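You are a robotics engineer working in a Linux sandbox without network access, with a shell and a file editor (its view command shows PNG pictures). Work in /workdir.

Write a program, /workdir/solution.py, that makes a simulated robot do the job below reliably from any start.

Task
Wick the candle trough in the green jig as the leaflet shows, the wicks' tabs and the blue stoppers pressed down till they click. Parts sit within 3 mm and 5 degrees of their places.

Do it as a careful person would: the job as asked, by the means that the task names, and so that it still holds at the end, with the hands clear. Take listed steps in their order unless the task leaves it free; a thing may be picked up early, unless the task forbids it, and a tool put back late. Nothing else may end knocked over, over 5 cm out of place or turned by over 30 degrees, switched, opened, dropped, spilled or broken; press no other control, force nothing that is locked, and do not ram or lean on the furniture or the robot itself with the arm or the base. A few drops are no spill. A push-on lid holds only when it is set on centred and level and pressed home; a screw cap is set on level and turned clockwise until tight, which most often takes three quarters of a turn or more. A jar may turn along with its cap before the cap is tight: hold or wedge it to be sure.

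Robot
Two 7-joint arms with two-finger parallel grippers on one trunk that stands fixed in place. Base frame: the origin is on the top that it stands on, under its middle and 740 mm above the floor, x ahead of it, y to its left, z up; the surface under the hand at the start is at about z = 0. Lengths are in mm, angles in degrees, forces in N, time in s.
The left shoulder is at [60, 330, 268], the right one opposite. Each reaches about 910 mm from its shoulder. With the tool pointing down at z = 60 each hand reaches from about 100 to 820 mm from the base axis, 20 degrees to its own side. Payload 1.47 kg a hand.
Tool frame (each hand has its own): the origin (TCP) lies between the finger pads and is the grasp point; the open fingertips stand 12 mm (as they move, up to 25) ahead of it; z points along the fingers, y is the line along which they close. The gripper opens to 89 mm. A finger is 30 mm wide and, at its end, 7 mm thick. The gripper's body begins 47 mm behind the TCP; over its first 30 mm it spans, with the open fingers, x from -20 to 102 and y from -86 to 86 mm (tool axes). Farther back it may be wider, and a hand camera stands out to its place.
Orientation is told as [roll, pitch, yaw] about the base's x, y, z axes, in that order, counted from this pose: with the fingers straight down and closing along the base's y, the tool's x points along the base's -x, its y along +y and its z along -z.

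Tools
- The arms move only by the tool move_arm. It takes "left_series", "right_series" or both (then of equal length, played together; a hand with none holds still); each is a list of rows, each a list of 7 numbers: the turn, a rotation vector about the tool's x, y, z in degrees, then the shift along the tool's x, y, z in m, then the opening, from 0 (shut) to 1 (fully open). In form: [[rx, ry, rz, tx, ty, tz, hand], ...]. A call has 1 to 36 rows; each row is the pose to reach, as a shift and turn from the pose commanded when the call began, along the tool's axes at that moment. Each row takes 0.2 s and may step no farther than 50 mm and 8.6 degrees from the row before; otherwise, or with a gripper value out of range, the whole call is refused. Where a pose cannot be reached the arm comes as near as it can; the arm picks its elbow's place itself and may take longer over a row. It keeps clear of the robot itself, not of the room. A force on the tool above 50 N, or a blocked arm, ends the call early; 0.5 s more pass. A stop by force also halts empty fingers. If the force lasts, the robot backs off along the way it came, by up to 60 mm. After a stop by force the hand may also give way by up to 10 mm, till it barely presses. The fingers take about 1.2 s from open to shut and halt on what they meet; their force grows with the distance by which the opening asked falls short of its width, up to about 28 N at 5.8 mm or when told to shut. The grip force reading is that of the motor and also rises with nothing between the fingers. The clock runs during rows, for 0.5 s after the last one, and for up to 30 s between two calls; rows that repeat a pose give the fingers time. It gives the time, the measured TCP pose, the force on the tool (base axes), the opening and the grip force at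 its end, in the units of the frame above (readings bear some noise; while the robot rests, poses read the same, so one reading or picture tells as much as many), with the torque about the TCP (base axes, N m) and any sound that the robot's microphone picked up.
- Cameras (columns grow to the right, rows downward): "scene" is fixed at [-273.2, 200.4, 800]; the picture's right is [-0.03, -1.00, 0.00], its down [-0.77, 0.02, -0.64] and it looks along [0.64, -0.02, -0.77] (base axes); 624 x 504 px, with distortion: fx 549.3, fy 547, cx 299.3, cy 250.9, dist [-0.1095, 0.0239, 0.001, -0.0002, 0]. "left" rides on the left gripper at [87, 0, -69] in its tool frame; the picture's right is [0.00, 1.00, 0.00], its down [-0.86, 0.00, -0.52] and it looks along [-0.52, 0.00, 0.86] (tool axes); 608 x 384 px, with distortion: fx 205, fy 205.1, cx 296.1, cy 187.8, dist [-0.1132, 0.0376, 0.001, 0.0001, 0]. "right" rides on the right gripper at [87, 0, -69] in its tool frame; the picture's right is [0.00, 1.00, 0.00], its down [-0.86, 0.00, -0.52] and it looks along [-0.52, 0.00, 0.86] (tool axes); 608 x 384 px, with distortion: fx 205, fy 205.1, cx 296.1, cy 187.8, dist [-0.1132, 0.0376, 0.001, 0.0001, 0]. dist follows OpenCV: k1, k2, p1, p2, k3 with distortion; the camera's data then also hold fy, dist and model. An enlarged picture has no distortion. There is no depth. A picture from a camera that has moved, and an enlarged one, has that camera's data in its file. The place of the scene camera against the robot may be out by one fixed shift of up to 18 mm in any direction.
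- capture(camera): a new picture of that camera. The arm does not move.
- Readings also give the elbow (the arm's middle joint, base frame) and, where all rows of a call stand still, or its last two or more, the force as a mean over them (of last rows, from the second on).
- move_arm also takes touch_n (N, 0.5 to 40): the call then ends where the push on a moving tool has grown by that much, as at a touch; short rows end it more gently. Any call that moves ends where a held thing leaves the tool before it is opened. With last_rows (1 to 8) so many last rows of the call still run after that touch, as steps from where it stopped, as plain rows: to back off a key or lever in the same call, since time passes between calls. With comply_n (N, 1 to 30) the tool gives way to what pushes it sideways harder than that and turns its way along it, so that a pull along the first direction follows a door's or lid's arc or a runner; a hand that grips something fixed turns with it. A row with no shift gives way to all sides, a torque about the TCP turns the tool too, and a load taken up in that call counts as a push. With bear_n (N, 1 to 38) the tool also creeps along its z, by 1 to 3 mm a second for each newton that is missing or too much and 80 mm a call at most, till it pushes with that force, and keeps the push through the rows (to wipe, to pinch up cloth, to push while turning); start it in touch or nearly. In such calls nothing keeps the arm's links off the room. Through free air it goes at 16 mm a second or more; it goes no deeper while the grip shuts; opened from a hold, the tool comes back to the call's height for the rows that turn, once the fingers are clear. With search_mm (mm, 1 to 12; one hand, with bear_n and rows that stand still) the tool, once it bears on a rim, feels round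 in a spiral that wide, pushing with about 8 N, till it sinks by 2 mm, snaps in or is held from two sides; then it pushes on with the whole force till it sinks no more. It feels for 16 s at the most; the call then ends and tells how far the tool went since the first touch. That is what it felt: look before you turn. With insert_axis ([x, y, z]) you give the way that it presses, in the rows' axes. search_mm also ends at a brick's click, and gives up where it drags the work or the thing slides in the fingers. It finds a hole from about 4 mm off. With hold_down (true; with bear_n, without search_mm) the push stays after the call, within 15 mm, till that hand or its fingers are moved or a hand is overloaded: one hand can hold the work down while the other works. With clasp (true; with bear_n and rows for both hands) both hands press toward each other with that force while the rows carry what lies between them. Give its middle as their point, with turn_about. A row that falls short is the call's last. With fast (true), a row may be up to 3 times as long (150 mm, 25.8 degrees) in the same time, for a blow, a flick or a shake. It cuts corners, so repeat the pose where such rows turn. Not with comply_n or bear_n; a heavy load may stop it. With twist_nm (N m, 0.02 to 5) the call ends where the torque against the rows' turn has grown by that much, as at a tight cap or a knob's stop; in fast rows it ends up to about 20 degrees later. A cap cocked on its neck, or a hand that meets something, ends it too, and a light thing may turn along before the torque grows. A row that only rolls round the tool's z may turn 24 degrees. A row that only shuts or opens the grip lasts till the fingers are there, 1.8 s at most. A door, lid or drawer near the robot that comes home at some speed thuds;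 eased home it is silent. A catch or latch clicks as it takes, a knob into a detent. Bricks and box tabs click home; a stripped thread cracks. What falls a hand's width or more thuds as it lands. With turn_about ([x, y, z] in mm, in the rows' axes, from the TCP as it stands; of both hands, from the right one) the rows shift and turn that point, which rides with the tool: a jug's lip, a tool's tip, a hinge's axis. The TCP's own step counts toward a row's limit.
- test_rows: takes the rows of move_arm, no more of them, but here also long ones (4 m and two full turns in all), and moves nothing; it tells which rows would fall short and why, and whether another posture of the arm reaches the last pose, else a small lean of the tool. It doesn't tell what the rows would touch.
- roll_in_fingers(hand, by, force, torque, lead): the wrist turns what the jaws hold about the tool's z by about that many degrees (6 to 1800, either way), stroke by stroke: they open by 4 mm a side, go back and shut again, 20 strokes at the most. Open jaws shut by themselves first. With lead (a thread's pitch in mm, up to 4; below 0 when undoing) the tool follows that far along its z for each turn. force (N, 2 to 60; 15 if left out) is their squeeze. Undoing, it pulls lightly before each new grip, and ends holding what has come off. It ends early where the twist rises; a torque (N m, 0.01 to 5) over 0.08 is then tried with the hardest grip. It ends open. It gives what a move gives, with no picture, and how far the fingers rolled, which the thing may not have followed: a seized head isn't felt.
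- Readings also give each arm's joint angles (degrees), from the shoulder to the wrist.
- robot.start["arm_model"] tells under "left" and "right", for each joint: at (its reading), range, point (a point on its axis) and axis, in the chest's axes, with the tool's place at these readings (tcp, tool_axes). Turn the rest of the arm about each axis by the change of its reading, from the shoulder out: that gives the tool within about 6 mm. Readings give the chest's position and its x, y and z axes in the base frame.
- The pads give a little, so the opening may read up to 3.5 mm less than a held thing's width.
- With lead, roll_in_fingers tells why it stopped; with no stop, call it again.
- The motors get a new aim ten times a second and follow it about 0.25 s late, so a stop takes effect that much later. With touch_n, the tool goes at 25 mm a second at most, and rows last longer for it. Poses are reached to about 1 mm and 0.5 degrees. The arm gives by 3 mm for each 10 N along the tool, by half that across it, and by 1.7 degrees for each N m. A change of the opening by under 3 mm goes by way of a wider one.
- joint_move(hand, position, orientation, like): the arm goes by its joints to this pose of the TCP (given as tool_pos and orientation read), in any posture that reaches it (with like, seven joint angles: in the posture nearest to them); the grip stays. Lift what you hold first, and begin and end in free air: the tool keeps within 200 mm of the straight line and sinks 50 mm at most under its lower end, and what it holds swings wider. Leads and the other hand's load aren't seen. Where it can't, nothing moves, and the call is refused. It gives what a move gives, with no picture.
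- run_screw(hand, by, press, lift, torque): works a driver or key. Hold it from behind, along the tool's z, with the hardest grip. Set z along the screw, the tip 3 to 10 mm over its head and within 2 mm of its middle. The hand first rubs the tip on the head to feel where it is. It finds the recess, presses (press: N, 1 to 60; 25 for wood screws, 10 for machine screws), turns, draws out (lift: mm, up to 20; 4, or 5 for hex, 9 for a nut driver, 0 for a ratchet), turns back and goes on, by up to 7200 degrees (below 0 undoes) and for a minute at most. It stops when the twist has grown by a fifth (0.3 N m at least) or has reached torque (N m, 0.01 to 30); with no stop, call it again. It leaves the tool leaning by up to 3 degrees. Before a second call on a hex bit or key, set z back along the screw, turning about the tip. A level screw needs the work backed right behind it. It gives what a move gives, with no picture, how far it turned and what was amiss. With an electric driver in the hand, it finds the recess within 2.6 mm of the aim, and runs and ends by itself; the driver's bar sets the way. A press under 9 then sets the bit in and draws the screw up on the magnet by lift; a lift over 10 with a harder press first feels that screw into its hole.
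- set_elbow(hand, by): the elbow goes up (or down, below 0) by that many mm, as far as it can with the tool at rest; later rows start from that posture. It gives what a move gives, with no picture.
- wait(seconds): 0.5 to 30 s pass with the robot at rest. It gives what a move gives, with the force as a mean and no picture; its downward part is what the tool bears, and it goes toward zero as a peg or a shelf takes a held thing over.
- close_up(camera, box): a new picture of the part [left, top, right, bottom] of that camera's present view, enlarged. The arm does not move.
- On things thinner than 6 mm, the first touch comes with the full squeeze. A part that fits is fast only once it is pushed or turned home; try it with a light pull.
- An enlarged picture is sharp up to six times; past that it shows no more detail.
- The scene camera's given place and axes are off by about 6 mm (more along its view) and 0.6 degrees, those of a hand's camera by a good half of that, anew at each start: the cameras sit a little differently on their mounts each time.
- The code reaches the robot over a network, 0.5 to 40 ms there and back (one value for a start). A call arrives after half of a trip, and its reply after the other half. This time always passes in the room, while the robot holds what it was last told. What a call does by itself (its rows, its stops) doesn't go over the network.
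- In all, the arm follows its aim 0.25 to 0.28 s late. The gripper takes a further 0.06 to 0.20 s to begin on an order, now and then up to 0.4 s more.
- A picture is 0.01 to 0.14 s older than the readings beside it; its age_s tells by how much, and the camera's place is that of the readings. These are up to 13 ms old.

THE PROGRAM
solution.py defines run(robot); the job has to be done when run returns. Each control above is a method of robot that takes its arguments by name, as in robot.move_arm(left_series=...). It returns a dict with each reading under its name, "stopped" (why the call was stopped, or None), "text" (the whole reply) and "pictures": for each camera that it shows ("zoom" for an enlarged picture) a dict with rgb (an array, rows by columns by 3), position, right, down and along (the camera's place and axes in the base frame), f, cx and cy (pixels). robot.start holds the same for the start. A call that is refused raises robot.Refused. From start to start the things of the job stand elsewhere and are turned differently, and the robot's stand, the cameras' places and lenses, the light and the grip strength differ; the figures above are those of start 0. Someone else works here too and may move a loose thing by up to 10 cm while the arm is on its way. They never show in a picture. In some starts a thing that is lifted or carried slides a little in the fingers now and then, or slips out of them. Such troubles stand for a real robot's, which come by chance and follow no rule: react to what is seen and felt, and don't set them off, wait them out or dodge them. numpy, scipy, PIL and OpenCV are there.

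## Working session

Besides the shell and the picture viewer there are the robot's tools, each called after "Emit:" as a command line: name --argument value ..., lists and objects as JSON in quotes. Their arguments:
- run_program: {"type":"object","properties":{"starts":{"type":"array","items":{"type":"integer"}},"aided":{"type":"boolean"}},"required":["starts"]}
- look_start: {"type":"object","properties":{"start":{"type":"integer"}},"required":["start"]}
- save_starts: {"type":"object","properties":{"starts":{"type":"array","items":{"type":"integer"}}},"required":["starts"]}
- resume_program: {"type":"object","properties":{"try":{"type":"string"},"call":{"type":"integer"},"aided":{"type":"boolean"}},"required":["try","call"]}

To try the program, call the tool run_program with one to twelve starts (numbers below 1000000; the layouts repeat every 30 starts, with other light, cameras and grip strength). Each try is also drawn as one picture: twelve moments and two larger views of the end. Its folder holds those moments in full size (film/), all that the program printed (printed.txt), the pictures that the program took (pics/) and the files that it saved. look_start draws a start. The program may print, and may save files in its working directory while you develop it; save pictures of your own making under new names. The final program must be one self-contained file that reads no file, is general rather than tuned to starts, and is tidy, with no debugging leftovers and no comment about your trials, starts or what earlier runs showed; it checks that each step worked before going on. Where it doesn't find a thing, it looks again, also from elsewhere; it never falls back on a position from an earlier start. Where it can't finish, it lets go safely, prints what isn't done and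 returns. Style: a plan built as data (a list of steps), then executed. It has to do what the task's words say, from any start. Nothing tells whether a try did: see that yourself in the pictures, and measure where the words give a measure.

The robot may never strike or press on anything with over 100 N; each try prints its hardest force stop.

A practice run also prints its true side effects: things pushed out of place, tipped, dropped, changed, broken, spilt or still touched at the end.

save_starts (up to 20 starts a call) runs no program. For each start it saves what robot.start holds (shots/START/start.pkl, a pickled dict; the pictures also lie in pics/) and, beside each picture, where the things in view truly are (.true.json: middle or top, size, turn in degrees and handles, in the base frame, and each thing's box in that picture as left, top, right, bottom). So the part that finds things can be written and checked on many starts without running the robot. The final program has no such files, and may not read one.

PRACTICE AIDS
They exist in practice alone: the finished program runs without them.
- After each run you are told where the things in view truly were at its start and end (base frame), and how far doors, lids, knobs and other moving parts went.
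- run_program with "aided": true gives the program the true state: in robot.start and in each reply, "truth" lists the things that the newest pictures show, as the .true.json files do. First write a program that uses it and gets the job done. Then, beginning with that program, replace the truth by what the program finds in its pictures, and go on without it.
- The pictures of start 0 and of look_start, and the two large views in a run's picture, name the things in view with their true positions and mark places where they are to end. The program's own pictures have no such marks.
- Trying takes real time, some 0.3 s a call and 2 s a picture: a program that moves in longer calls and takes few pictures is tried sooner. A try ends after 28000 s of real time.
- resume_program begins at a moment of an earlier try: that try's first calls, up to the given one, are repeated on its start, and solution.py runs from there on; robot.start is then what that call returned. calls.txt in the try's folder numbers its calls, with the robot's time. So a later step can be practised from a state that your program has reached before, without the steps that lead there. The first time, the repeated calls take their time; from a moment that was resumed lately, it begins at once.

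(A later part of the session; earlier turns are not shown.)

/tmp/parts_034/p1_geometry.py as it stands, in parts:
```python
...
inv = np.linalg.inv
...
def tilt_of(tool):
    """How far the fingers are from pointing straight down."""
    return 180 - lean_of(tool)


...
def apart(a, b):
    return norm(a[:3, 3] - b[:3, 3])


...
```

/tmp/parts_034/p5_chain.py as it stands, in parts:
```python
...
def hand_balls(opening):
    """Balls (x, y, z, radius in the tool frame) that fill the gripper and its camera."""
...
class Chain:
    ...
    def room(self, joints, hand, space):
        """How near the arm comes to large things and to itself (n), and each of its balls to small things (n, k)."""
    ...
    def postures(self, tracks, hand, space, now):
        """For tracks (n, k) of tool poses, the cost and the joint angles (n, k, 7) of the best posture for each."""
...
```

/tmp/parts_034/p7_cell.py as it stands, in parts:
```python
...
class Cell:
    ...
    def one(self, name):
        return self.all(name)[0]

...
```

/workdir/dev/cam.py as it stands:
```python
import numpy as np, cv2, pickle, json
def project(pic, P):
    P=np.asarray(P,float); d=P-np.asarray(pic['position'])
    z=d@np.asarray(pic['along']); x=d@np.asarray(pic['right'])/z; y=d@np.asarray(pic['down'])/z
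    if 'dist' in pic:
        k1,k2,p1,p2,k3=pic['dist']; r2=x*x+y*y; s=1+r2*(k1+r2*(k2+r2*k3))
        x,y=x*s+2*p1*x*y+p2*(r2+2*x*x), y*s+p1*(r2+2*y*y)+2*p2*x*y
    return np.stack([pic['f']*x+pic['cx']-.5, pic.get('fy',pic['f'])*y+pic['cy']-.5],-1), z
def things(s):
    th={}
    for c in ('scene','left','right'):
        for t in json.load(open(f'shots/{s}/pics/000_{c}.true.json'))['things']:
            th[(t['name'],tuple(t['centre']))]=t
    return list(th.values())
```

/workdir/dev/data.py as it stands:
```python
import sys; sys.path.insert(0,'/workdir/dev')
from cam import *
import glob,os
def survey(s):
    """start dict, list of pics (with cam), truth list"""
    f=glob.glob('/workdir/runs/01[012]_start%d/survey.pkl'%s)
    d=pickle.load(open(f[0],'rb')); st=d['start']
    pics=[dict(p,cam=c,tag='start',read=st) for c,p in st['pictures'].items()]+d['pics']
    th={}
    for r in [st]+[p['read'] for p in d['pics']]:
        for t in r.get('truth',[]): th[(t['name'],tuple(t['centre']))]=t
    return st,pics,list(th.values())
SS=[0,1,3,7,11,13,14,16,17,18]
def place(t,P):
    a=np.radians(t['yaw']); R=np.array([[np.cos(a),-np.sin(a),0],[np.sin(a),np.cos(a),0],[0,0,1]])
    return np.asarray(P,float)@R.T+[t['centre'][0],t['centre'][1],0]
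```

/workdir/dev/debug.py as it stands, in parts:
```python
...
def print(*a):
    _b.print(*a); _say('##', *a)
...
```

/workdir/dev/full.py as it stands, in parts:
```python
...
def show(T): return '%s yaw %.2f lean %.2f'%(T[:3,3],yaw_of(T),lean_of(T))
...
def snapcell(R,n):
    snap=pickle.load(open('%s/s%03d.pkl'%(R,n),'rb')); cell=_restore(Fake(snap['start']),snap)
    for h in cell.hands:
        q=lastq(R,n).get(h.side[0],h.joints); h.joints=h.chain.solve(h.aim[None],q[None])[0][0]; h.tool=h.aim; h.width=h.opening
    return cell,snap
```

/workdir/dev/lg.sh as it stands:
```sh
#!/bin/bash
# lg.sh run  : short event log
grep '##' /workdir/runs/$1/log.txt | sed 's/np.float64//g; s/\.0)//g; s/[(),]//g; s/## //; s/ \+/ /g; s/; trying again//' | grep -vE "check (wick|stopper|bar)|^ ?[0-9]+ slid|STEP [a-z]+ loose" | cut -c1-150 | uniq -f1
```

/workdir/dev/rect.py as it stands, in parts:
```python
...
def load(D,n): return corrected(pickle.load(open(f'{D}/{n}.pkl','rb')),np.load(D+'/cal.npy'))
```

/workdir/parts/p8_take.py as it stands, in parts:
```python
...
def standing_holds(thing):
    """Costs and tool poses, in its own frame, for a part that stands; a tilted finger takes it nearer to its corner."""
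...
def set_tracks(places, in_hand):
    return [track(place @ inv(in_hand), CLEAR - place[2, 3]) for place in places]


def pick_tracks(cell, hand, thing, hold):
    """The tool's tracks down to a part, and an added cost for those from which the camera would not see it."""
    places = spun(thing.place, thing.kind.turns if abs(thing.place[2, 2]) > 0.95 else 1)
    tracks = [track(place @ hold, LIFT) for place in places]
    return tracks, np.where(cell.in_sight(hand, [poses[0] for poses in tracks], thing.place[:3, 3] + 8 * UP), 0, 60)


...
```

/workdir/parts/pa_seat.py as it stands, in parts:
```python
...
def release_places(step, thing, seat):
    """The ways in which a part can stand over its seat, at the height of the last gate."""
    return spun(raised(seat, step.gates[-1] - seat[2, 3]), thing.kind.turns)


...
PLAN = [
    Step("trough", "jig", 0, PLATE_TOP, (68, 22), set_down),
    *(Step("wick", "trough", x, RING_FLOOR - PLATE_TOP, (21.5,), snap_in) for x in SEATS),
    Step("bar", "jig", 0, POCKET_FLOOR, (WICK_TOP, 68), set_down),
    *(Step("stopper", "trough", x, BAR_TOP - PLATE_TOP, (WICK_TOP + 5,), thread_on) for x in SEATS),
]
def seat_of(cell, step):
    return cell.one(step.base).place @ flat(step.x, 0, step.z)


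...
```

```bash
cd /workdir && cat parts/p2_views.py parts/p3_search.py parts/p4_fit.py; cat dev/full.py; cat dev/debug.py
```

```text
# ---------------------------------------------------------------- pictures

FAR = 3000.0
WOOD_CHROMA = np.array([0.35, -0.36])  # log(red / green), log(blue / green) of the bench top


class Eye:
    """What has been learnt about one hand's camera: its colour cast and how it sits."""

    def __init__(self):
        self.cast, self.fix, self.calibrated = np.zeros(2, "f4"), np.eye(4), False

    def tune(self, views):
        """Takes the colour cast from the bench top, which is the warmest colour just ahead of the robot's foot."""
        points = np.array([ring(radius, 0, 200) for radius in range(10, 300, 4)])
        ahead = np.vstack([sample(view.rgb, view.project(points)[0]) for view in views])
        ahead, chroma = (chroma_of(rgb[rgb.max(2) > 50]) for rgb in (ahead, np.vstack([view.rgb for view in views])))
        wood = ahead[np.argsort(ahead @ (1, -1))[int(0.8 * len(ahead))]]
        for _ in range(8):
            wood = chroma[(norm(chroma - wood, axis=1) < 0.25) & ((chroma - wood) @ (1, -1) > -0.26)].mean(0)
        self.cast = (wood - WOOD_CHROMA).astype("f4")
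        for view in views:
            view.classify()


def chroma_of(rgb):
    level = np.log(rgb.astype("f4") + 6)
    return level[..., ::2] - level[..., 1:2]


class View:
    """One picture; mount is where its camera is said to be, robot_parts are convex parts that may be in the way."""

    def __init__(self, picture, eye, mount, robot_parts=()):
        self.eye, self.mount, self.robot_parts = eye, mount, robot_parts
        self.rgb = cv2.GaussianBlur(picture["rgb"].astype("f4"), (0, 0), 0.7)
        self.size = np.array(self.rgb.shape[1::-1])
        self.focal = np.array([picture["f"], picture.get("fy", picture["f"])])
        self.middle = np.array([picture["cx"], picture["cy"]]) - 0.5
        self.dist = picture.get("dist", np.zeros(5))
        self.classify()

    def classify(self):
        """Notes how much each pixel looks like each material, from 0 to 1."""
        u, v = np.moveaxis(chroma_of(self.rgb) - self.eye.cast, 2, 0)
        warm, level = ramp(u - v, 0.25, 0.45), self.rgb[..., 1]
        wood = warm * ramp(u + 0.65 * v, -0.02, 0.04) * ramp(-v, 0.1, 0.2)
        light = level / (np.median(level[wood > 0.5]) if (wood > 0.5).mean() > 0.02 else 110.0)
        self.colours = {
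            None: np.ones_like(u),
            "wood": wood,
            "bench": wood * ramp(u - v, 0.45, 0.55),
            "tan": ramp(u - v, 0.2, 0.28) * ramp(-u - 0.65 * v, -0.02, 0.02) * ramp(u, 0.0, 0.05)
            * ramp(light, 0.7, 1.0),
            "green": ramp(-u, 0.05, 0.25) * ramp(-v, -0.02, 0.08),
            "purple": ramp(u, 0.0, 0.12) * ramp(v, 0.05, 0.25),
            "blue": ramp(-u, 0.02, 0.2) * ramp(v, 0.1, 0.3),
            "pale": ramp(-np.hypot(u, v), -0.22, -0.1) * ramp(light, 0.8, 1.2),
            "wall": ramp(-np.hypot(u, v), -0.22, -0.1) * ramp(v - u, -0.12, -0.06),
            "dark": ramp(-light, -0.9, -0.5),
        }

    @property
    def camera(self):
        return self.mount @ self.eye.fix

    def project(self, points, camera=None):
        """Pixels and depths of points."""
        local = moved(inv(self.camera if camera is None else camera), points)
        depth = local[..., 2]
        x, y = np.moveaxis(local[..., :2], -1, 0) / np.maximum(depth, 1.0)
        k1, k2, p1, p2, k3 = self.dist
        r2 = np.minimum(x * x + y * y, 3.5)
        gain = 1 + r2 * (k1 + r2 * (k2 + r2 * k3))
        bent = np.stack([x * gain + 2 * p1 * x * y + p2 * (r2 + 2 * x * x),
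                         y * gain + 2 * p2 * x * y + p1 * (r2 + 2 * y * y)], -1)
        return np.clip(bent * self.focal + self.middle, -3e4, 3e4), depth

    def cover(self, parts):
        """For each pixel, how near the nearest of these convex parts comes that takes it up; FAR if none does."""
        nearest = np.full(self.rgb.shape[:2], FAR, "f4")
        ranges = [norm(part - self.camera[:3, 3], axis=1).min() for part in parts]
        for index in np.argsort(ranges)[::-1]:
            pixels, depth = self.project(parts[index])
            if (depth > 5).sum() > 2:
                hull = cv2.convexHull((pixels[depth > 5] * 8).round().astype("i4"))
                cv2.fillConvexPoly(nearest, hull, float(ranges[index]), shift=3)
        return nearest

    def sight(self, hiding):
        """How far each pixel sees, past the robot and these other parts."""
        return self.cover([*self.robot_parts, *hiding])


def sample(image, pixels, beyond=0.0):
    """The image's values at an array (rows, columns, 2) of pixels."""
    return cv2.remap(image, pixels.astype("f4"), None, cv2.INTER_LINEAR, borderValue=(beyond,) * 3)


# ---------------------------------------------------------------- rough search on the bench

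CELL = 4.0
GRID = np.stack(np.meshgrid(np.arange(-600, 1150, CELL), np.arange(-1000, 1000, CELL), indexing="ij"), -1)


def slab(colour, length, width, heights, gap):
    """Patches that describe a block of one colour with bare wood around it."""
    body = [(0, 0, length - 6, width - 6)]
    rim = [(0, side * (width / 2 + gap), length, 12) for side in (-1, 1)]
    ends = [(side * (length / 2 + gap), 0, 12, width) for side in (-1, 1)]
    inside = [(colour, z, 0.6 / len(heights), body) for z in heights]
    return inside + [(colour, heights[-1], -0.25, rim), (colour, heights[-1], -0.15, ends)]


# Patches are (colour, height, weight, rectangles as x, y, length, width); a negative weight asks for wood.
PATTERNS = {
    "jig": slab("green", 259, 89, (0, 12), 30),
    "trough": slab("purple", 180, 56, (0, 44), 30),
    "bar": slab("pale", 230, 22, (20,), 16),
    "holder": slab("tan", 140, 44, (14,), 16),
    "leaflet": [("pale", 12, 0.25, [(0, -88, 410, 8)]), ("pale", 130, 0.15, [(0, -24, 410, 8)]),
                ("green", 52, 0.3, [(-22, -68, 120, 16), (130, -68, 125, 16)]), ("pale", 0, -0.3, [(0, -110, 410, 12)]),
                ("pale", 0, -0.2, [(-232, -76, 28, 20), (232, -76, 28, 20)])],
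}


class Survey:
    """Several pictures laid onto the bench, to search for things by their colour and size."""

    def __init__(self, views, hiding=()):
        self.views, self.planes = views, {}
        self.open = [view.sight(hiding) == FAR for view in views]

    def votes(self, colour, z):
        """How many pictures show this colour at each cell of the plane at height z."""
        if z not in self.planes:
            points = np.dstack([GRID, np.full(GRID.shape[:2], z)])
            self.planes[z] = [np.where(depth[..., None] > 20, pixels, -9).astype("f4")
                              for pixels, depth in (view.project(points) for view in self.views)]
        return sum(sample(view.colours[colour] * free, pixels)
                   for view, free, pixels in zip(self.views, self.open, self.planes[z]))

    def evidence(self, colour, z):
        """From 1 where all pictures show the colour to -1 where all show bare wood."""
        yes, no = self.votes(colour, z), self.votes("wood", z)
        return (yes - no) / (yes + no + 0.3)

    def bench(self):
        """The pose and the half sizes of the bench top that the robot stands on."""
        wood = cv2.morphologyEx((self.votes("bench", 0) > 0.6).astype("u1"), cv2.MORPH_OPEN, np.ones((5, 5), "u1"))
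        _, labels = cv2.connectedComponents(cv2.dilate(wood, np.ones((15, 15), "u1")))
        near = labels[(norm(GRID - (250, 0), axis=2) < 450) & (wood > 0)]
        if not near.size:
            raise Trouble("the bench is not in view")
        middle, size, yaw = cv2.minAreaRect(GRID[(labels == np.bincount(near).argmax()) & (wood > 0)].astype("f4"))
        return flat(*middle, yaw=yaw), np.array(size) / 2 + CELL

    def find(self, patches, allowed, count=1, turns=180):
        """The best places of a pattern, each as (score, pose)."""
        maps = [self.evidence(colour, z).astype("f4") for colour, z, _, _ in patches]
        middle = np.argwhere(allowed).mean(0)
        side = int(2 * norm(np.argwhere(allowed) - middle, axis=1).max()) + 130
        best, best_yaw = np.full(allowed.shape, -1.0), np.zeros(allowed.shape)
        for yaw in np.arange(0, turns, 4.0):
            warp = cv2.getRotationMatrix2D(middle[::-1], -yaw, 1)
            warp[:, 2] += side / 2 - middle[::-1]
            score = np.zeros((side, side), "f4")
            for evidence, (_, _, weight, shapes) in zip(maps, patches):
                turned = cv2.warpAffine(evidence, warp, (side, side))
                for x, y, length, width in shapes:
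                    mean = cv2.blur(turned, (int(width / CELL) | 1, int(length / CELL) | 1))
                    score += weight / len(shapes) * np.roll(mean, (-round(x / CELL), -round(y / CELL)), (0, 1))
            score = cv2.warpAffine(score, warp, allowed.shape[::-1], flags=cv2.INTER_LINEAR | cv2.WARP_INVERSE_MAP)
            best_yaw[score > best] = yaw
            best = np.maximum(best, score)
        best[~allowed] = -1
        found = []
        for _ in range(count):
            cell = np.unravel_index(best.argmax(), best.shape)
            found.append((best[cell], flat(*GRID[cell], yaw=best_yaw[cell])))
            best[within(found[-1][1], (110, 35))] = -1
        return found


def within(place, half):
    """The cells of the grid that lie in a rectangle."""
    return (abs((GRID - place[:2, 3]) @ place[:2, :2]) < half).all(2)


# ---------------------------------------------------------------- fine fit of outlines

def rounded(length, width, radius, z):
    """The outline of a rectangle with round corners."""
    arc = ring(radius, z)[1::2]
    return arc + np.sign(arc) * (length / 2 - radius, width / 2 - radius, 0)


def turned_part(*profile, x=0.0):
    """The hull of a round part, from pairs of radius and height."""
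    return np.vstack([ring(radius, z, x) for radius, z in profile])


SEATS = (-55, 0, 55)  # where the rings, the wicks and the bar's holes lie along the jig
SLOTS = (-45, 0, 45)  # where the parts stand along their holders
PLATE_TOP, RING_FLOOR, POCKET_FLOOR, BAR_TOP, WICK_LENGTH = 12.0, 17.0, 58.0, 66.0, 90.0
WICK_TOP = RING_FLOOR + WICK_LENGTH
POSTS = [box((side * 92, side * 125.5), (-24, 24), (12, 68)) for side in (-1, 1)]
GUIDES = [box((a * 52, a * 72), (b * 28.5, b * 40), (12, 22)) for a in (-1, 1) for b in (-1, 1)]
EARS = [box((side * 128, side * 152), (-14, 14), (0, 9)) for side in (-1, 1)]
TAB, STEM = turned_part((9.55, 0), (9.55, 1)), turned_part((1.25, 9), (1.25, WICK_LENGTH))
STOPPER = turned_part((7.5, 0), (7.5, 12), (6.5, 13))
SPIGOT = turned_part((3.2, -5), (3.8, 0))

# A shape is a list of layers (colour, convex parts, parts that hide them), with its origin in the middle of its foot.
# The colour None stands for any edge, a leading minus for a hole in that colour.
SHAPES = {
    "jig": [("green", [box((-129.5, 129.5), (-44.5, 44.5), (0, 11.7)), *POSTS], GUIDES + EARS)],
    "trough": [("purple", [np.vstack([rounded(178, 54, 7, 0), rounded(180, 56, 8, 1.5),
                                      rounded(180, 56, 8, 44.5), rounded(178, 54, 7, 46)])], [])],
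    "bar": [("pale", [box((-115, 115), (-11, 11), (0, 8))], []), ("-pale", [ring(4.3, 7.5, x) for x in SEATS], [])],
    "wick": [(None, [TAB], [STEM]), ("bright", [STEM], [])],
    "tip": [(None, [turned_part((1.25, -9), (1.25, 0))], [turned_part((1.25, -30), (1.25, -8))]),
            ("bright", [ring(1.25, 0)], [])],
    "stopper": [("blue", [STOPPER, SPIGOT], [])],
    "wick holder": [("tan", [box((-70, 70), (-24, 24), (0, 14))], [])],
    "pockets": [("-tan", [ring(10.2, 14, x) for x in SLOTS], [])],
    "stopper holder": [("tan", [box((-70, 70), (-20, 20), (0, 14))], [])],
    "leaflet": [("pale", [np.vstack([box((-210, 210), (-96, 96), (0,)), box((-210, 210), (52,), (265,))])], [])],
}


def bodies(name, place):
    """The convex parts of a thing where it stands."""
    return [moved(place, part) for part in SHAPES[name][0][1] + SHAPES[name][0][2]]


def outline(view, place, layer, sight):
    """Points on the visible outline of a layer, in its own frame, with their outward normals in the picture."""
    colour, parts, blockers = layer
    points, ahead = [], []
    for part in parts:
        local = moved(inv(view.camera) @ place, part)
        rays = (local[:, :2] / np.maximum(local[:, 2:], 5)).astype("f4")
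        corners = part[cv2.convexHull(rays, returnPoints=False)[:, 0]]
        steps = np.roll(corners, -1, 0) - corners
        lengths = norm(steps, axis=1)
        marks = np.linspace(0, lengths.sum(), 602)[1:-1]
        edge = np.searchsorted(np.cumsum(lengths), marks)
        tangents = steps[edge] / lengths[edge, None]
        points.append(corners[edge] + (marks - np.cumsum(lengths)[edge] + lengths[edge])[:, None] * tangents)
        ahead.append(points[-1] + lengths.sum() / 601 * tangents)
    points = np.vstack(points)
    pixels, depth = view.project(moved(place, points))
    steps = view.project(moved(place, np.vstack(ahead)))[0] - pixels
    lengths = norm(steps, axis=1) + 1e-9
    normals = steps[:, ::-1] * (1, -1) / lengths[:, None]
    ranges = norm(moved(place, points) - view.camera[:3, 3], axis=1)
    free = depth > 5
    for side in (-3, 3):
        free &= sample(sight, (pixels + side * normals)[None])[0] > ranges
    if len(parts + blockers) > 1:
        own = view.cover([moved(place, part) for part in parts + blockers])
        free &= sample(own, (pixels + 3 * normals)[None])[0] > 0.8 * FAR
    run = np.cumsum(lengths * free)
    keep = np.diff(run // np.clip(run[-1] / 200, 2, 7), prepend=0) > 0
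    return points[keep], normals[keep] * (-1 if colour and colour[0] == "-" else 1)


def edge_strength(view, colour, pixels, normals):
    """How much the picture looks like a layer's edge at pixels (n, k, 2) with normals (n, 2), from 0 to 1."""
    normals = normals[:, None]
    inner, outer = (sample(view.rgb, pixels + by * normals) for by in (-0.8, 0.8))
    change = inner[..., 2] - outer[..., 2] if colour == "bright" else abs(inner - outer).mean(2)
    contrast = np.maximum(change, 0) / (inner.mean(2) + outer.mean(2) + 40)
    strength = contrast / (contrast + 0.04) * (np.minimum(inner.max(2), outer.max(2)) > 0)
    if colour in (None, "bright"):
        return strength
    inner, outer, beyond = (sample(view.colours[colour.lstrip("-")], pixels + by * normals) for by in (-2.5, 2.5, 6))
    return strength * ramp(inner - np.maximum(outer, beyond * (colour[0] != "-")), -0.05, 0.6)


def find_edges(view, place, shape, sight, reach, jointly):
    """Outline points, their normals, the pixels of the edges found within reach (mm) and the strength of those."""
    layers = [(layer[0], *outline(view, place, layer, sight)) for layer in shape]
    layers = [(colour, points, normals, view.project(moved(place, points))[0])
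              for colour, points, normals in layers if len(points)]
    if not layers:
        return np.zeros((0, 3)), np.zeros((0, 2)), np.zeros((0, 2)), np.zeros(0)
    points, normals, pixels = (np.vstack([layer[i] for layer in layers]) for i in (1, 2, 3))
< truncated lines 292-306 >
... points, normals, pixels + offset[:, None] * normals, height


FLAT = (20, 20, 0, 0, 0, 10)  # how far a thing that lies flat may be from a guess: shifts, then turns
ROUND = (20, 20, 0, 0, 0, 0)
CAMERA_PLAY = (4, 4, 5, 0.5, 0.5, 0.5)
BLOOM = 0.15  # how much larger or smaller than it is a thing may look


def fit(shape, guess, views, play=FLAT, reach=12.0, hiding=(), pivot=None, calibrate=False):
    """The pose at which a shape's outline matches the views, and the share of the outline that was seen to match.

    play is about the axes of pivot. With calibrate, how the views' camera sits is fitted as well.
    """
    pivot = guess if pivot is None else pivot
    spread = np.r_[play, CAMERA_PLAY if calibrate else np.zeros(6), BLOOM]
    free = np.nonzero(spread)[0]
    sights = [view.sight(hiding) for view in views]

    def unpack(values):
        values = values * spread
        return pivot @ pose(values[:3], values[3:6]) @ inv(pivot) @ guess, pose(values[6:9], values[9:12])

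    def misfit(values):
        place, fix = unpack(values)
        errors = []
        for view, (points, normals, found, _) in zip(views, edges):
            pixels, depth = view.project(moved(place, points), view.mount @ fix if calibrate else None)
            errors.append(((pixels - found) * normals).sum(1) + values[12] * BLOOM * view.focal[0] / depth)
        return np.concatenate(errors)

    values = np.zeros(13)
    for stage, span in enumerate([reach, *(s for s in (8, 5, 3, 2) if s < reach), 1.2, 0.8, 0.6]):
        estimate = unpack(values)[0]
        edges = [find_edges(view, estimate, shape, sight, span, stage == 0) for view, sight in zip(views, sights)]
        strength = np.concatenate([edge[3] for edge in edges])
        if len(strength) < 12:
            return guess, 0.0
        for _ in range(4):
            errors = misfit(values)
            slopes = np.column_stack([(misfit(values + 1e-3 * np.eye(13)[i]) - errors) / 1e-3 for i in free])
            scale = max(0.7, 1.5 * np.median(abs(errors[strength >= min(0.15, strength.max())])))
            weights = ramp(strength, 0.08, 0.45) / (1 + (errors / scale) ** 2) / (3 * scale ** 2)
            values[free] -= np.linalg.solve(slopes.T @ (weights[:, None] * slopes) + np.eye(len(free)),
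                                            slopes.T @ (weights * errors) + values[free])
        if calibrate:
            views[0].eye.fix = unpack(values)[1]
    return unpack(values)[0], float(np.mean((strength > 0.2) & (abs(misfit(values)) < 1.5)))
import sys,time,pickle,glob,os
sys.path.insert(0,'/workdir/dev')
import data as _data
exec(''.join(open(f).read() for f in sorted(glob.glob('/workdir/parts/p*.py'))))
np.set_printoptions(suppress=True,precision=2,linewidth=190)
def show(T): return '%s yaw %.2f lean %.2f'%(T[:3,3],yaw_of(T),lean_of(T))
class Fake:
    Refused=KeyError
    def __init__(s,start): s.start=start
_C=pickle.load(open('/workdir/dev/coarse.pkl','rb'))
def mkcell(s):
    st,pics,T=_data.survey(s); B,half,out=_C[s]; get=lambda n:[o[2] for o in out if o[0]==n][0]
    cell=Cell(Fake(st)); cell.bench,cell.half=B,half
    def tr(n,z=0):
        c=[flat(*t['centre'][:2],z,t['yaw']) for t in T if t['name']==n]
        if c: return c[0]
        if n.endswith('holder'):
            P=np.array([t['centre'][:2] for t in T if t['name']==('trough wick' if n[0]=='w' else 'wick stopper')]); return min([o[2] for o in out if o[0]=='holder'],key=lambda H:norm(H[:2,3]-P.mean(0)))
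        return raised(get(n.split()[-1]),z)
    L=tr('leaflet'); L0=get('leaflet')
    if L[:3,1]@L0[:3,1]<0: L=L@flat(yaw=180)
    cell.things=[Thing('leaflet',L),Thing('jig',get('jig')),Thing('trough',tr('candle trough')),Thing('bar',tr('centring bar',12))]
    for name,h in(('wick',6),('stopper',14)):
        H=Thing(name+' holder',tr(name+' holder')); cell.things+=[H]+[Thing(name,H.place@flat(x,0,h),H) for x in SLOTS]
    fw=L[:3,1]; ax=np.argmax(abs(fw@B[:3,:2])); sg=np.sign(fw@B[:3,ax]); n=B[:3,ax]*sg; l=np.cross(UP,n)
    for d,h in((n,half[ax]),(l,half[1-ax])): cell.walls.append(solid(flat(*(B[:3,3]+d*(h+500))[:2],yaw=np.degrees(np.arctan2(d[1],d[0]))),(500,3000,3000)))
    return cell
def cam_of(p):
    M=np.eye(4); M[:3]=np.column_stack([p[k] for k in('right','down','along','position')]); return M
def getview(R,n,fix=None):
    pic,cast,f,parts=pickle.load(open('%s/v%03d.pkl'%(R,n),'rb')); e=Eye(); e.cast=cast; e.fix=f if fix is None else fix
    return View(dict(pic,rgb=cv2.imdecode(pic['rgb'],1)),e,pic['mount'] if 'mount' in pic else cam_of(pic),parts)
def getfit(R,n):
    d=pickle.load(open('%s/f%03d.pkl'%(R,n),'rb')); d['V']=[getview(R,k,f) for k,f in zip(d['views'],d['fix'])]; return d
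def tile(ims,cols,name='a'):
    h=max(i.shape[0] for i in ims); w=max(i.shape[1] for i in ims)
    ims=[np.pad(i,((0,h-i.shape[0]),(0,w-i.shape[1]),(0,0))) for i in ims]; ims+=[ims[0]*0]*(-len(ims)%cols)
    cv2.imwrite('/workdir/v/%s.png'%name,np.vstack([np.hstack(ims[i:i+cols]) for i in range(0,len(ims),cols)]))
def survey_views(s):
    st,pics,T=_data.survey(s); cell=Cell(Fake(st)); V=[]
    for tag in('up','pitch'):
        P={p['cam']:p for p in pics if p['tag']==tag}
        for h in cell.hands:
            h.tool=cam_of(P[h.side])@inv(h.mount); h.joints=h.chain.solve(h.tool[None],h.joints[None],30)[0][0]
        V+=[View(P[h.side],h.eye,cam_of(P[h.side]),h.robot_parts()) for h in cell.hands]
    for h in cell.hands: h.eye.tune(np.vstack([v.rgb for v in V if v.eye is h.eye]))
    for v in V: v.classify()
    return cell,V,T
def draw(view, shape, place, hiding=()):
    im = np.ascontiguousarray(np.clip(view.rgb, 0, 255).astype('u1')[:, :, ::-1])
    pts, nrm, found, st = find_edges(view, place, shape, view.sight(hiding), 0.6, False)
    if len(pts):
        px = view.project(moved(place, pts))[0]; e = abs(((px - found) * nrm).sum(1))
        for a, s, x in zip(px, st, e): cv2.circle(im, tuple((a * 16).astype(int).tolist()), 10, (0, 255, 0) if s > .2 and x < 1.5 else (0, 0, 255), -1, 16, 4)
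    return im
def refit(R,n,**kw):
    d=getfit(R,n); shape=kw.pop('shape',SHAPES[d['name']] if len(d['shape'])==len(SHAPES.get(d['name'],[])) else d['shape'])
    a=dict(play=d['play'],reach=d['reach'],hiding=d['hiding'],pivot=d['pivot']); a.update(kw); t0=time.time()
    P,q=fit(shape,d['guess'],d['V'],**a); ref=inv(d['pivot']) if d['pivot'] is not None else np.eye(4)
    print(n,d['name'],'q%.2f'%q,show(ref@P),'d',(ref@P-ref@d['guess'])[:3,3],'%.1fs'%(time.time()-t0))
    return draw(d['V'][0],shape,P,a['hiding'])
def crop(view,shape,place,centre,half=60,k=4,hiding=()):
    im=np.ascontiguousarray(np.clip(view.rgb*1.3,0,255).astype('u1')[:,:,::-1]); p=view.project(np.array([centre],float))[0][0]
    c=cv2.resize(cv2.getRectSubPix(im,(2*half+1,2*half+1),tuple(map(float,p))),None,fx=k,fy=k,interpolation=cv2.INTER_CUBIC)
    pts,nrm,found,st=find_edges(view,place,shape,view.sight(hiding),0.6,False)
    if len(pts):
        for a in view.project(moved(place,pts))[0]: cv2.circle(c,tuple((((a-p+half+.5)*k-.5)*16).astype(int).tolist()),14,(0,255,0),-1,16,4)
    return c
def _mk():
    s=open('/workdir/dev/debug.py').read(); i=s.index('def _restore'); j=s.index('_look_round = '); return s[i:j]
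exec(_mk())
def lastq(R,n):
    import re
    q={}
    for l in open(R+'/log.txt'):
        m=re.match(r'\s*\d+ (\d+) joint (\w) .* q \[([^\]]*)\]',l)
        if m and int(m[1])<=n: q[m[2]]=np.array(m[3].split(),float)
    return q
def snapcell(R,n):
    snap=pickle.load(open('%s/s%03d.pkl'%(R,n),'rb')); cell=_restore(Fake(snap['start']),snap)
    for h in cell.hands:
        q=lastq(R,n).get(h.side[0],h.joints); h.joints=h.chain.solve(h.aim[None],q[None])[0][0]; h.tool=h.aim; h.width=h.opening
    return cell,snap


# ======== development wrapper (not part of the solution)
import time as _time, pickle as _pickle, traceback as _tb, builtins as _b
np.set_printoptions(suppress=True, precision=2, linewidth=200)
_log = open('log.txt', 'w'); _T0 = _time.time(); _N = [0, 0]; _TRUTH = [[]]
def _say(*a):
    _b.print('%4.0f' % (_time.time() - _T0), *a, file=_log, flush=True)
def print(*a):
    _b.print(*a); _say('##', *a)
def _show(T): return '%s y%.1f l%.1f' % (T[:3, 3], yaw_of(T), lean_of(T))
def _draw(view, shape, place, hiding=()):
    im = np.ascontiguousarray(np.clip(view.rgb, 0, 255).astype('u1')[:, :, ::-1])
    pts, nrm, found, st = find_edges(view, place, shape, view.sight(hiding), 0.6, False)
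    if len(pts):
        px = view.project(moved(place, pts))[0]; e = abs(((px - found) * nrm).sum(1))
        for a, s, x in zip(px, st, e): cv2.circle(im, tuple((a * 16).astype(int).tolist()), 10, (0, 255, 0) if s > .2 and x < 1.5 else (0, 0, 255), -1, 16, 4)
    return im
_fit = fit
def fit(shape, guess, views, play=FLAT, reach=12.0, hiding=(), pivot=None, calibrate=False):
    place, match = _fit(shape, guess, views, play, reach, hiding, pivot, calibrate)
    name = ([k for k, v in SHAPES.items() if v is shape or v[0] is shape[0] or v[-1] is shape[0]] or ['other'])[0]
    _N[1] += 1
    _pickle.dump(dict(name=name, shape=shape, guess=guess, views=[v.number for v in views], play=play, reach=reach, hiding=hiding, pivot=pivot, place=place, fix=[v.eye.fix for v in views]), open('f%03d.pkl' % _N[1], 'wb'))
    for k, v in enumerate(views[:6]): cv2.imwrite('f%03d_%d.jpg' % (_N[1], k), _draw(v, shape, place, hiding), [1, 88])
    ref = inv(pivot) if pivot is not None else np.eye(4)
    _say('  fit%03d' % _N[1], name, 'q%.2f' % match, _show(ref @ place), 'd', (ref @ place - ref @ guess)[:3, 3], ('CAL %s %s' % (views[0].eye.fix[:3, 3], turn_of(views[0].eye.fix)) if calibrate else ''))
    if play is SLIDING: _say('## slid?', name, (ref @ place - ref @ guess)[:3, 3], 'q%.2f' % match)
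    return place, match
_vinit = View.__init__
def _view_init(self, picture, eye, mount, robot_parts=()):
    _vinit(self, picture, eye, mount, robot_parts)
    _N[0] += 1; self.number = _N[0]
    _pickle.dump((dict(picture, mount=mount, rgb=cv2.imencode('.png', picture['rgb'])[1]), eye.cast, eye.fix, [np.asarray(p, 'f4') for p in robot_parts]), open('v%03d.pkl' % _N[0], 'wb'))
View.__init__ = _view_init
class _Spy:
    def __init__(s, robot): s._r = robot; s.start = robot.start; s.Refused = robot.Refused; s.n = 0
    def __getattr__(s, name):
        def call(**kw):
            s.n += 1
            try: r = getattr(s._r, name)(**kw)
            except s.Refused as e:
                _say(s.n, name, 'REFUSED', e); raise
            if 'truth' in r: _TRUTH[0] = r['truth']
            if 'pop' in r['text']: _say('## POP at call', s.n)
            if name in ('move_arm', 'joint_move'):
                h = kw.get('hand') or ('left' if 'left_series' in kw else 'right')
                extra = [l for l in r['text'].split('\n') if not l.startswith(('left_', 'right_', 'chest', 'time_s', 'left joints', 'right joints', 'stopped'))]
                _say(s.n, name[:5], h[0], 't%.0f' % r['time_s'], r[h + '_tool_pos'], np.round(r[h + '_orientation']).astype(int), 'F', r[h + '_force'], 'w', r[h + '_gripper_width'],
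                     ('q %s dq %.0f' % (np.round(r[h + '_joint angles']).astype(int), abs(np.array(kw['like']) - r[h + '_joint angles']).max()) if 'like' in kw else 'n%d' % len(kw[h + '_series'])),
                     'touch %s' % kw['touch_n'] if 'touch_n' in kw else '', 'STOP ' + r['stopped'][:40] if r['stopped'] else '', ' '.join(extra)[:150])
            elif name == 'test_rows' and 'fall short' in ' '.join(r): _say(s.n, name, r['text'][:300])
            return r
        return call
def _mark(cell, step):
    things = [dict(vars(t), holder=cell.things.index(t.holder) if t.holder else None, kind=None, shape=None, step=PLAN.index(t.step) if t.step else None) for t in cell.things]
    hands = [dict(aim=h.aim, opening=h.opening, load=cell.things.index(h.load) if h.load else None, eye=vars(h.eye)) for h in cell.hands]
    snap = dict(things=things, hands=hands, walls=cell.walls, bench=cell.bench, half=cell.half, bare=cell.bare, sounds=cell.sounds, step=PLAN.index(step),
                active=cell.hands.index(cell.active) if cell.active else None, truth=_TRUTH[0],
                start=cell.robot.start)
    _pickle.dump(snap, open('s%03d.pkl' % cell.robot.n, 'wb'))
def _restore(robot, snap):
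    now, robot.start = robot.start, snap['start']; cell = Cell(robot)
    cell.walls, cell.bench, cell.half, cell.sounds = snap['walls'], snap['bench'], snap['half'], snap['sounds']
    cell.bare = snap['bare'] if 'bare' in snap else cell.bench_top(30)
    cell.things = [Thing(t['name'], t['place']) for t in snap['things']]
    for t, d in zip(cell.things, snap['things']):
        vars(t).update({k: v for k, v in d.items() if k not in ('kind', 'shape')}, holder=None if d['holder'] is None else cell.things[d['holder']], step=None if d.get('step') is None else PLAN[d['step']])
    for h, d in zip(cell.hands, snap['hands']):
        h.aim, h.opening, h.load = d['aim'], d['opening'], None if d['load'] is None else cell.things[d['load']]; vars(h.eye).update(d['eye']); h.note(now)
    cell.active = cell.hands[snap['active'] or 0]
    return cell
_look_round = look_round
def look_round(cell, middle, span):
    views = _look_round(cell, middle, span); seen = {}
    _pickle.dump(dict(views=[v.number for v in views], middle=middle, span=span, truth=_TRUTH[0], bench=cell.bench, half=cell.half, things=[(t.name, t.place, t.state) for t in cell.things]), open('h%03d.pkl' % cell.robot.n, 'wb'))
    _say('## look_round h%03d' % cell.robot.n, middle, span, len(views))
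    return views
_RESUME = None
_run = run
def run(robot):
    spy = _Spy(robot)
    try:
        if _RESUME:
            import base64, zlib
            spy.n, snap = _RESUME[0], _pickle.loads(zlib.decompress(base64.b64decode(_RESUME[1])))
            _go_on(_restore(spy, snap), snap['step'])
        else: _run(spy)
    except Exception:
        print(_tb.format_exc()[-500:])
    print('real time %.0f' % (_time.time() - _T0))
def _go_on(cell, k):
    for step in PLAN[k:]: carry_out(cell, step)
_find_stray = find_stray
def find_stray(cell, thing, views, middle, span):
    found = _find_stray(cell, thing, views, middle, span)
    c = moved(thing.place, (0, 0, 45 if thing.name == 'wick' else 4))
    T = [t for t in _TRUTH[0] if t['name'] == ('trough wick' if thing.name == 'wick' else 'wick stopper')]
    _say('## stray', thing.name, found, thing.state, c, 'lean %.0f' % lean_of(thing.place), 'truth', min([t['centre'] for t in T], key=lambda p: norm(p - c), default=None))
    return found
_choose = choose
def choose(cell, thing, holds, places, barred):
    r = _choose(cell, thing, holds, places, barred)
    if r: _say("## STEP", thing.name, thing.state, r[0], "lean %.0f" % lean_of(places[0]))
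    return r
_STEP = [None]; _carry_out = carry_out; _back_off = back_off
def carry_out(cell, step):
    _STEP[0] = step; _mark(cell, step); _carry_out(cell, step)
def back_off(cell):
    _back_off(cell); _mark(cell, _STEP[0] or PLAN[0])
```

```bash
cd /workdir && dev/lg.sh 037_start102 | tail -30; ls runs/037_start102 | grep -E '^s|^h' | head -30; ls runs/037_start102/film
```

```text
 101 the trough is not where it was
 117 look_round h056 [538.59 353.27 0. ] 110 4
 119 found trough [608.48 370.32 -1.6 ] y-130.7 l0.5
 119 no hand can take the trough and seat it
 134 Stopped as the trough could not be put in. Not done: trough bar
 134 real time 134
h056.pkl
s010.pkl
s043.pkl
s057.pkl
s058.pkl
s059.pkl
s060.pkl
s061.pkl
s062.pkl
s063.pkl
s064.pkl
s065.pkl
s066.pkl
s067.pkl
s068.pkl
s069.pkl
solution.py
00_0s.png
01_5s.png
02_30s.png
03_35s.png
04_48s.png
05_55s.png
06_66s.png
07_72s.png
08_84s.png
09_90s.png
10_101s.png
11_102s.png
```

View /workdir/runs/037_start102/film/11_102s.png

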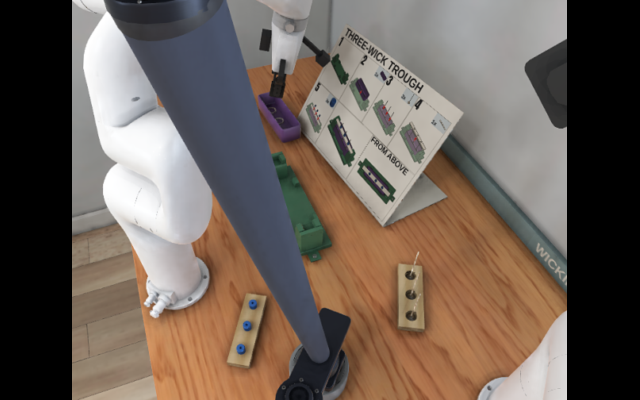

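```bash
cd /workdir && cat > /tmp/a.py <<'EOF'
exec(open('/workdir/dev/full.py').read())
R='runs/037_start102'
cell,snap=snapcell(R,58)
for t in cell.things: print(t.name,t.state,show(t.place))
print(show(cell.bench),cell.half)
for w in cell.walls: print('wall',show(inv(w[0])),w[1])
for t in snap['truth']: print(t['name'],t.get('centre'),t.get('yaw'))
th=cell.one('trough'); step=PLAN[0]
seats=release_places(step,th,seat_of(cell,step))
for cost,hold in standing_holds(th):
  for hand in cell.hands:
    space=cell.space(hand,alone=True)
    tr,ex=pick_tracks(cell,hand,th,hold)
    c,j=hand.chain.postures(np.array(tr),hand_balls(84),space,None)
    c2,j2=hand.chain.postures(np.array(set_tracks(seats,inv(hold))),hand_balls(70),space,None)
    print(hand.side,tilt_of(hold).round(),c,c2,[np.round(x.min(),1) for k in range(2) for x in hand.chain.room(j[k],hand_balls(84),space)])
EOF
python /tmp/a.py
```

```text
leaflet loose [565.47 104.71   0.  ] yaw -127.43 lean 0.00
jig loose [327.4 203.    0. ] yaw 45.15 lean 0.00
trough loose [608.48 370.32  -1.6 ] yaw -130.72 lean 0.51
bar loose [456. 512.  12.] yaw 36.00 lean 0.00
wick holder loose [ 216. -108.    0.] yaw 16.00 lean 0.00
wick loose [ 172.74 -120.4     6.  ] yaw 16.00 lean 0.00
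wick loose [ 216. -108.    6.] yaw 16.00 lean 0.00
wick loose [259.26 -95.6    6.  ] yaw 16.00 lean 0.00
stopper holder loose [ 32. 152.   0.] yaw 12.00 lean 0.00
stopper loose [-12.02 142.64  14.  ] yaw 12.00 lean 0.00
stopper loose [ 32. 152.  14.] yaw 12.00 lean 0.00
stopper loose [ 76.02 161.36  14.  ] yaw 12.00 lean 0.00
[356.48 171.88   0.  ] yaw 45.20 lean 0.00 [629.34 408.11]
wall [1152.19  973.28    0.  ] yaw 45.20 lean 0.00 [ 500. 3000. 3000.]
wall [1000.89 -467.96    0.  ] yaw -44.80 lean 0.00 [ 500. 3000. 3000.]
candle trough [607.0, 371.0, 23.0] -131.0
centring bar [456.0, 510.0, 16.0] -143.0
trough wick [255.0, -95.0, 51.0] -164.0
wick stopper [68.0, 162.0, 18.0] -164.0
trough wick [212.0, -107.0, 51.0] -164.0
wick stopper [25.0, 151.0, 18.0] -164.0
trough wick [168.0, -120.0, 51.0] -164.0
wick stopper [-19.0, 140.0, 18.0] -164.0
leaflet [564.0, 102.0, 133.0] -128.0
bar rest [449.0, 520.0, 6.0] -143.0
left 0.0 [inf inf] [3.55 3.51] [np.float32(-5.7), np.float32(13.1), np.float32(-5.7), np.float32(13.1)]
right 0.0 [inf inf] [3.04 0.12] [np.float32(-17.6), np.float32(27.2), np.float32(-12.2), np.float32(24.3)]
left 15.0 [inf inf] [5.21 0.98] [np.float32(-7.7), np.float32(13.1), np.float32(-12.7), np.float32(13.1)]
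right 15.0 [inf inf] [0.43 0.21] [np.float32(-9.6), np.float32(2.6), np.float32(-11.7), np.float32(9.8)]
left 15.0 [inf inf] [0.96 5.53] [np.float32(-12.7), np.float32(13.1), np.float32(-7.7), np.float32(13.1)]
right 15.0 [inf inf] [2.79 0.36] [np.float32(-9.5), np.float32(13.6), np.float32(-29.9), np.float32(40.1)]
left 30.0 [inf inf] [inf inf] [np.float32(-6.5), np.float32(13.1), np.float32(-15.7), np.float32(13.1)]
right 30.0 [inf inf] [inf inf] [np.float32(-18.6), np.float32(26.5), np.float32(-14.0), np.float32(11.6)]
left 30.0 [inf inf] [1.04 3.96] [np.float32(-15.7), np.float32(13.1), np.float32(-6.5), np.float32(13.1)]
right 30.0 [inf inf] [ inf 9.41] [np.float32(-2.8), np.float32(0.3), np.float32(-22.2), np.float32(33.3)]
```

```bash
cd /workdir && cat dev/lg.sh; ls runs | wc -l; ls runs/037_start102 | grep -v -E '^[fvsh][0-9]' ; grep -l "is not where it was" runs/*/log.txt | wc -l; ls runs/*/log.txt | wc -l; for f in $(grep -l "is not where it was" runs/*/log.txt); do echo $f $(grep -m1 "is not where it was" $f); done | tail -50
```

```text
#!/bin/bash
# lg.sh run  : short event log
grep '##' /workdir/runs/$1/log.txt | sed 's/np.float64//g; s/\.0)//g; s/[(),]//g; s/## //; s/ \+/ /g; s/; trying again//' | grep -vE "check (wick|stopper|bar)|^ ?[0-9]+ slid|STEP [a-z]+ loose" | cut -c1-150 | uniq -f1
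106
calls.txt
film
film.png
log.txt
pics
printed.txt
solution.py
15
75
runs/029_start7/log.txt 415 ## the stopper is not where it was; trying again
runs/030_start1/log.txt 638 ## the stopper is not where it was; trying again
runs/030_start12/log.txt 241 ## the wick is not where it was; trying again
runs/030_start17/log.txt 106 ## the trough is not where it was; trying again
runs/030_start18/log.txt 392 ## the wick is not where it was; trying again
runs/030_start4/log.txt 370 ## the wick is not where it was; trying again
runs/030_start6/log.txt 488 ## the wick is not where it was; trying again
runs/031_start11/log.txt 270 ## the wick is not where it was; trying again
runs/031_start12/log.txt 186 ## the wick is not where it was; trying again
runs/031_start17/log.txt 55 ## the trough is not where it was; trying again
runs/031_start2/log.txt 622 ## the stopper is not where it was; trying again
runs/031_start8/log.txt 178 ## the wick is not where it was; trying again
runs/036_start73/log.txt 150 ## the trough is not where it was; trying again
runs/036_start77/log.txt 404 ## the wick is not where it was; trying again
runs/037_start102/log.txt 101 ## the trough is not where it was; trying again
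```

```bash
cd /workdir && cat dev/t_kin.py; cat dev/data.py; ls shots | tr '\n' ' '; ls shots/0 shots/0/pics
```

```text
exec(open('/workdir/dev/kin.py').read())
for s in map(int,sys.argv[1:]):
    cell=start_cell(s); LOG.clear(); t0=time.time(); _p=print; print=_say
    try:
        for step in PLAN: carry_out(cell,step)
    except Exception as e: _say('FAILED',repr(e))
    print=_p
    import re
    print(s,'%.0fs calls %d travel %.0f gap %.0f'%(time.time()-t0,cell.robot.n,cell.robot.travel,cell.robot.gap),' | '.join(re.sub(r"np.float64|## STEP |loose |lean 0|\.0|[(),']",'',l) for l in LOG if 'check' not in l),flush=True)
import sys; sys.path.insert(0,'/workdir/dev')
from cam import *
import glob,os
def survey(s):
    """start dict, list of pics (with cam), truth list"""
    f=glob.glob('/workdir/runs/01[012]_start%d/survey.pkl'%s)
    d=pickle.load(open(f[0],'rb')); st=d['start']
    pics=[dict(p,cam=c,tag='start',read=st) for c,p in st['pictures'].items()]+d['pics']
    th={}
    for r in [st]+[p['read'] for p in d['pics']]:
        for t in r.get('truth',[]): th[(t['name'],tuple(t['centre']))]=t
    return st,pics,list(th.values())
SS=[0,1,3,7,11,13,14,16,17,18]
def place(t,P):
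    a=np.radians(t['yaw']); R=np.array([[np.cos(a),-np.sin(a),0],[np.sin(a),np.cos(a),0],[0,0,1]])
    return np.asarray(P,float)@R.T+[t['centre'][0],t['centre'][1],0]
0 1 101 102 103 104 105 106 107 108 109 11 12 120 121 13 14 15 16 17 18 19 2 3 4 5 6 60 61 62 64 65 66 67 68 69 7 71 72 73 74 75 76 77 78 79 8 9 90 91 92 93 94 95 96 97 98 99 shots/0:
pics
start.pkl

shots/0/pics:
000_left.json
000_left.png
000_left.true.json
000_right.json
000_right.png
000_right.true.json
000_scene.json
000_scene.png
000_scene.true.json
```

```bash
cd /workdir && cat dev/kin.py; cat > /tmp/mv.py <<'EOF'
exec(open('/workdir/dev/full.py').read())
import json,re
# what was moved: compare the first place known with the one found later
for R in sorted(glob.glob('runs/03*')):
    if not os.path.exists(R+'/log.txt'): continue
    L=open(R+'/log.txt').read()
    if 'is not where it was' not in L: continue
    S=sorted(glob.glob(R+'/s[0-9]*.pkl'),key=lambda f:int(re.findall(r's(\d+)\.pkl',f)[0]))
    prev={}
    for f in S:
        s=pickle.load(open(f,'rb'))
        for t in s['things']:
            if t['name'] in('trough','bar','wick holder','stopper holder') and t['state']=='loose':
                p=prev.get(t['name'])
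                if p is not None and apart(p,t['place'])>20: print(R,t['name'],show(p),'->',show(t['place']),'%.0f'%apart(p,t['place']))
                prev[t['name']]=t['place']
            if t['name']=='trough' and t['state']=='seated':
                pass
EOF
python /tmp/mv.py
```

```text
exec(open('/workdir/dev/full.py').read())
_say=lambda *a: LOG.append(' '.join(map(str,a))); _mark=lambda *a:None; LOG=[]
class Kin:
    Refused=KeyError
    def __init__(s,cell): s.cell=cell; s.n=0; s.start=cell.robot.start; s.q={h.side:h.joints.copy() for h in cell.hands}; s.w={h.side:89. for h in cell.hands}; s.H={h.side:h for h in cell.hands}; s.travel=0; s.gap=1e3
    def reply(s,text=''):
        r=dict(stopped=None,text=text); s.n+=1
        B=[h.chain.balls(s.q[k],hand_balls(s.w[k])) for k,h in s.H.items()]
        s.gap=min(s.gap,(cdist(B[0][0][0],B[1][0][0])-B[0][1][:,None]-B[1][1]).min())
        for k,h in s.H.items():
            T=h.chain.forward(s.q[k])[0]
            r.update({k+'_tool_pos':T[:3,3],k+'_orientation':Rotation.from_matrix((T@FINGERS_DOWN)[:3,:3]).as_euler('xyz',degrees=True),k+'_joint angles':s.q[k],k+'_gripper_width':s.w[k],k+'_force':[0,0,0]})
        return r
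    def move_arm(s,touch_n=None,**kw):
        for k,rows in kw.items():
            k=k.split('_')[0]; h=s.H[k]
            for r in rows[::3]+rows[-1:]: s.q[k]=h.chain.solve((h.aim@pose(np.array(r[3:6])*1000,r[:3]))[None],s.q[k][None],8)[0][0]
            s.w[k]=max(rows[-1][6]*89,s.want if s.want and rows[-1][6]==0 else 0)
        return s.reply()
    want=0
    def joint_move(s,hand,like,**kw): s.travel+=abs(s.q[hand]-like)[:6].max(); s.q[hand]=np.array(like); return s.reply()
    def test_rows(s,**kw): return {}
    def wait(s,**kw): return s.reply()
Hand.look=lambda s,p=None:0
fit=lambda shape,guess,*a,**k:(guess,1.0)
def _press(hand,goal,force,stride): hand.glide(goal); hand.cell.sounds.append('snap'); return True
press=_press
def _sd(hand,goal,gates): hand.glide(goal); return True
_set_down=set_down; set_down=_sd; PLAN=[s._replace(insert=_sd) if s.insert is _set_down else s for s in PLAN]
_pick=pick
def pick(cell,hand,thing,hold):
    cell.robot.want=thing.kind.width-.5; return _pick(cell,hand,thing,hold)
_park=Cell.park
def park(self,hand,postures):
    q=hand.joints.copy(); _park(self,hand,postures)
    if abs(q-hand.joints).max()>1: _say('park',hand.side[0],hand.joints.round().astype(int))
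Cell.park=park
def start_cell(s):
    f=glob.glob('/workdir/runs/0[23]?_start%d/s010.pkl'%s)
    if f:
        snap=pickle.load(open(sorted(f)[-1],'rb')); cell=_restore(Fake(snap['start']),snap)
        for h in cell.hands: h.joints=h.chain.solve(h.aim[None],h.joints[None],40)[0][0]; h.tool=h.aim
    else:
        cell=mkcell(s); cell.bare=cell.bench_top(30)
    cell.robot=Kin(cell)
    for h in cell.hands: h.robot=cell.robot
    return cell
_choose = choose
def choose(cell, thing, holds, places, barred):
    r = _choose(cell, thing, holds, places, barred)
    if r: _say("## STEP", thing.name, thing.state, r[0], "lean %.0f" % lean_of(places[0]))
    return r
runs/037_start102 trough [536. 352.   0.] yaw 48.00 lean 0.00 -> [608.48 370.32  -1.6 ] yaw -130.72 lean 0.51 75
```

```bash
cd /workdir && for r in 030_start17 031_start17 036_start73 031_start12 030_start12 031_start8 036_start77 031_start11 030_start18; do echo == $r; grep -A400 -m1 "is not where it was" runs/$r/log.txt | grep '##' | head -4 | cut -c1-170; done
```

```text
== 030_start17
 106 ## the trough is not where it was; trying again
 125 ## look_round h057 [338.74 320.52   0.  ] 110 4
 128 ## STEP trough loose ('left', np.float64(-3.0), np.float64(0.0), np.float64(-10.0), np.float64(5.0)) lean 0
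 193 ## check trough [ 0.49  0.26 -0.04] q0.98
== 031_start17
  55 ## the trough is not where it was; trying again
  71 ## look_round h057 [338.29 320.55   0.  ] 110 4
  73 ## STEP trough loose ('left', np.float64(-3.0), np.float64(0.0), np.float64(-10.0), np.float64(5.0)) lean 0
  96 ## slid? trough [ 0.71  0.27 -4.6 ] q0.78
== 036_start73
 150 ## the trough is not where it was; trying again
 176 ## look_round h065 [108.9   83.34  -0.  ] 110 4
 179 ## STEP trough loose ('right', np.float64(0.0), np.float64(0.0), np.float64(-10.0), np.float64(4.0)) lean 0
 330 ## STEP wick loose ('right', np.float64(0.0), np.float64(0.0), np.float64(-10.0), np.float64(11.0)) lean 0
== 031_start12
 186 ## the wick is not where it was; trying again
 204 ## look_round h151 [255.38 -95.11   0.  ] 110 4
 205 ## STEP wick loose ('left', np.float64(-3.0), np.float64(0.0), np.float64(-10.0), np.float64(12.0)) lean 0
 222 ## DROPPED wick; trying again
== 030_start12
 241 ## the wick is not where it was; trying again
 262 ## look_round h140 [ 211.27 -107.01    0.  ] 110 4
 267 ## STEP wick loose ('left', np.float64(-3.0), np.float64(0.0), np.float64(-10.0), np.float64(12.0)) lean 0
 309 ## STEP wick loose ('left', np.float64(0.0), np.float64(0.0), np.float64(-10.0), np.float64(11.0)) lean 0
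== 031_start8
 178 ## the wick is not where it was; trying again
 196 ## look_round h150 [205.37 -32.75   0.  ] 110 4
 199 ## STEP wick loose ('left', np.float64(-3.0), np.float64(0.0), np.float64(-10.0), np.float64(12.0)) lean 0
 216 ## DROPPED wick; trying again
== 036_start77
 404 ## the wick is not where it was; trying again
 434 ## look_round h195 [ 236.88 -173.28    0.  ] 110 4
 461 ## look_round h207 [ 227.77 -130.32   10.  ] 65.0 4
 465 ## stray wick True fallen [ 227.45 -128.77   16.62] lean 90 truth [228.0, -129.0, 15.0]
== 031_start11
 270 ## the wick is not where it was; trying again
 287 ## look_round h207 [236.59 -46.8    0.  ] 110 4
 289 ## STEP wick loose ('right', np.float64(0.0), np.float64(0.0), np.float64(-10.0), np.float64(11.0)) lean 0
 359 ## STEP wick fallen ('right', np.float64(-9.0), np.float64(0.0), np.float64(-5.0), np.float64(10.0)) lean 0
== 030_start18
 392 ## the wick is not where it was; trying again
 396 ## STEP wick loose ('left', np.float64(-3.0), np.float64(0.0), np.float64(-10.0), np.float64(12.0)) lean 0
 418 ## the wick left the fingers; trying again
 436 ## look_round h233 [223.49  49.29   0.  ] 110 4
```

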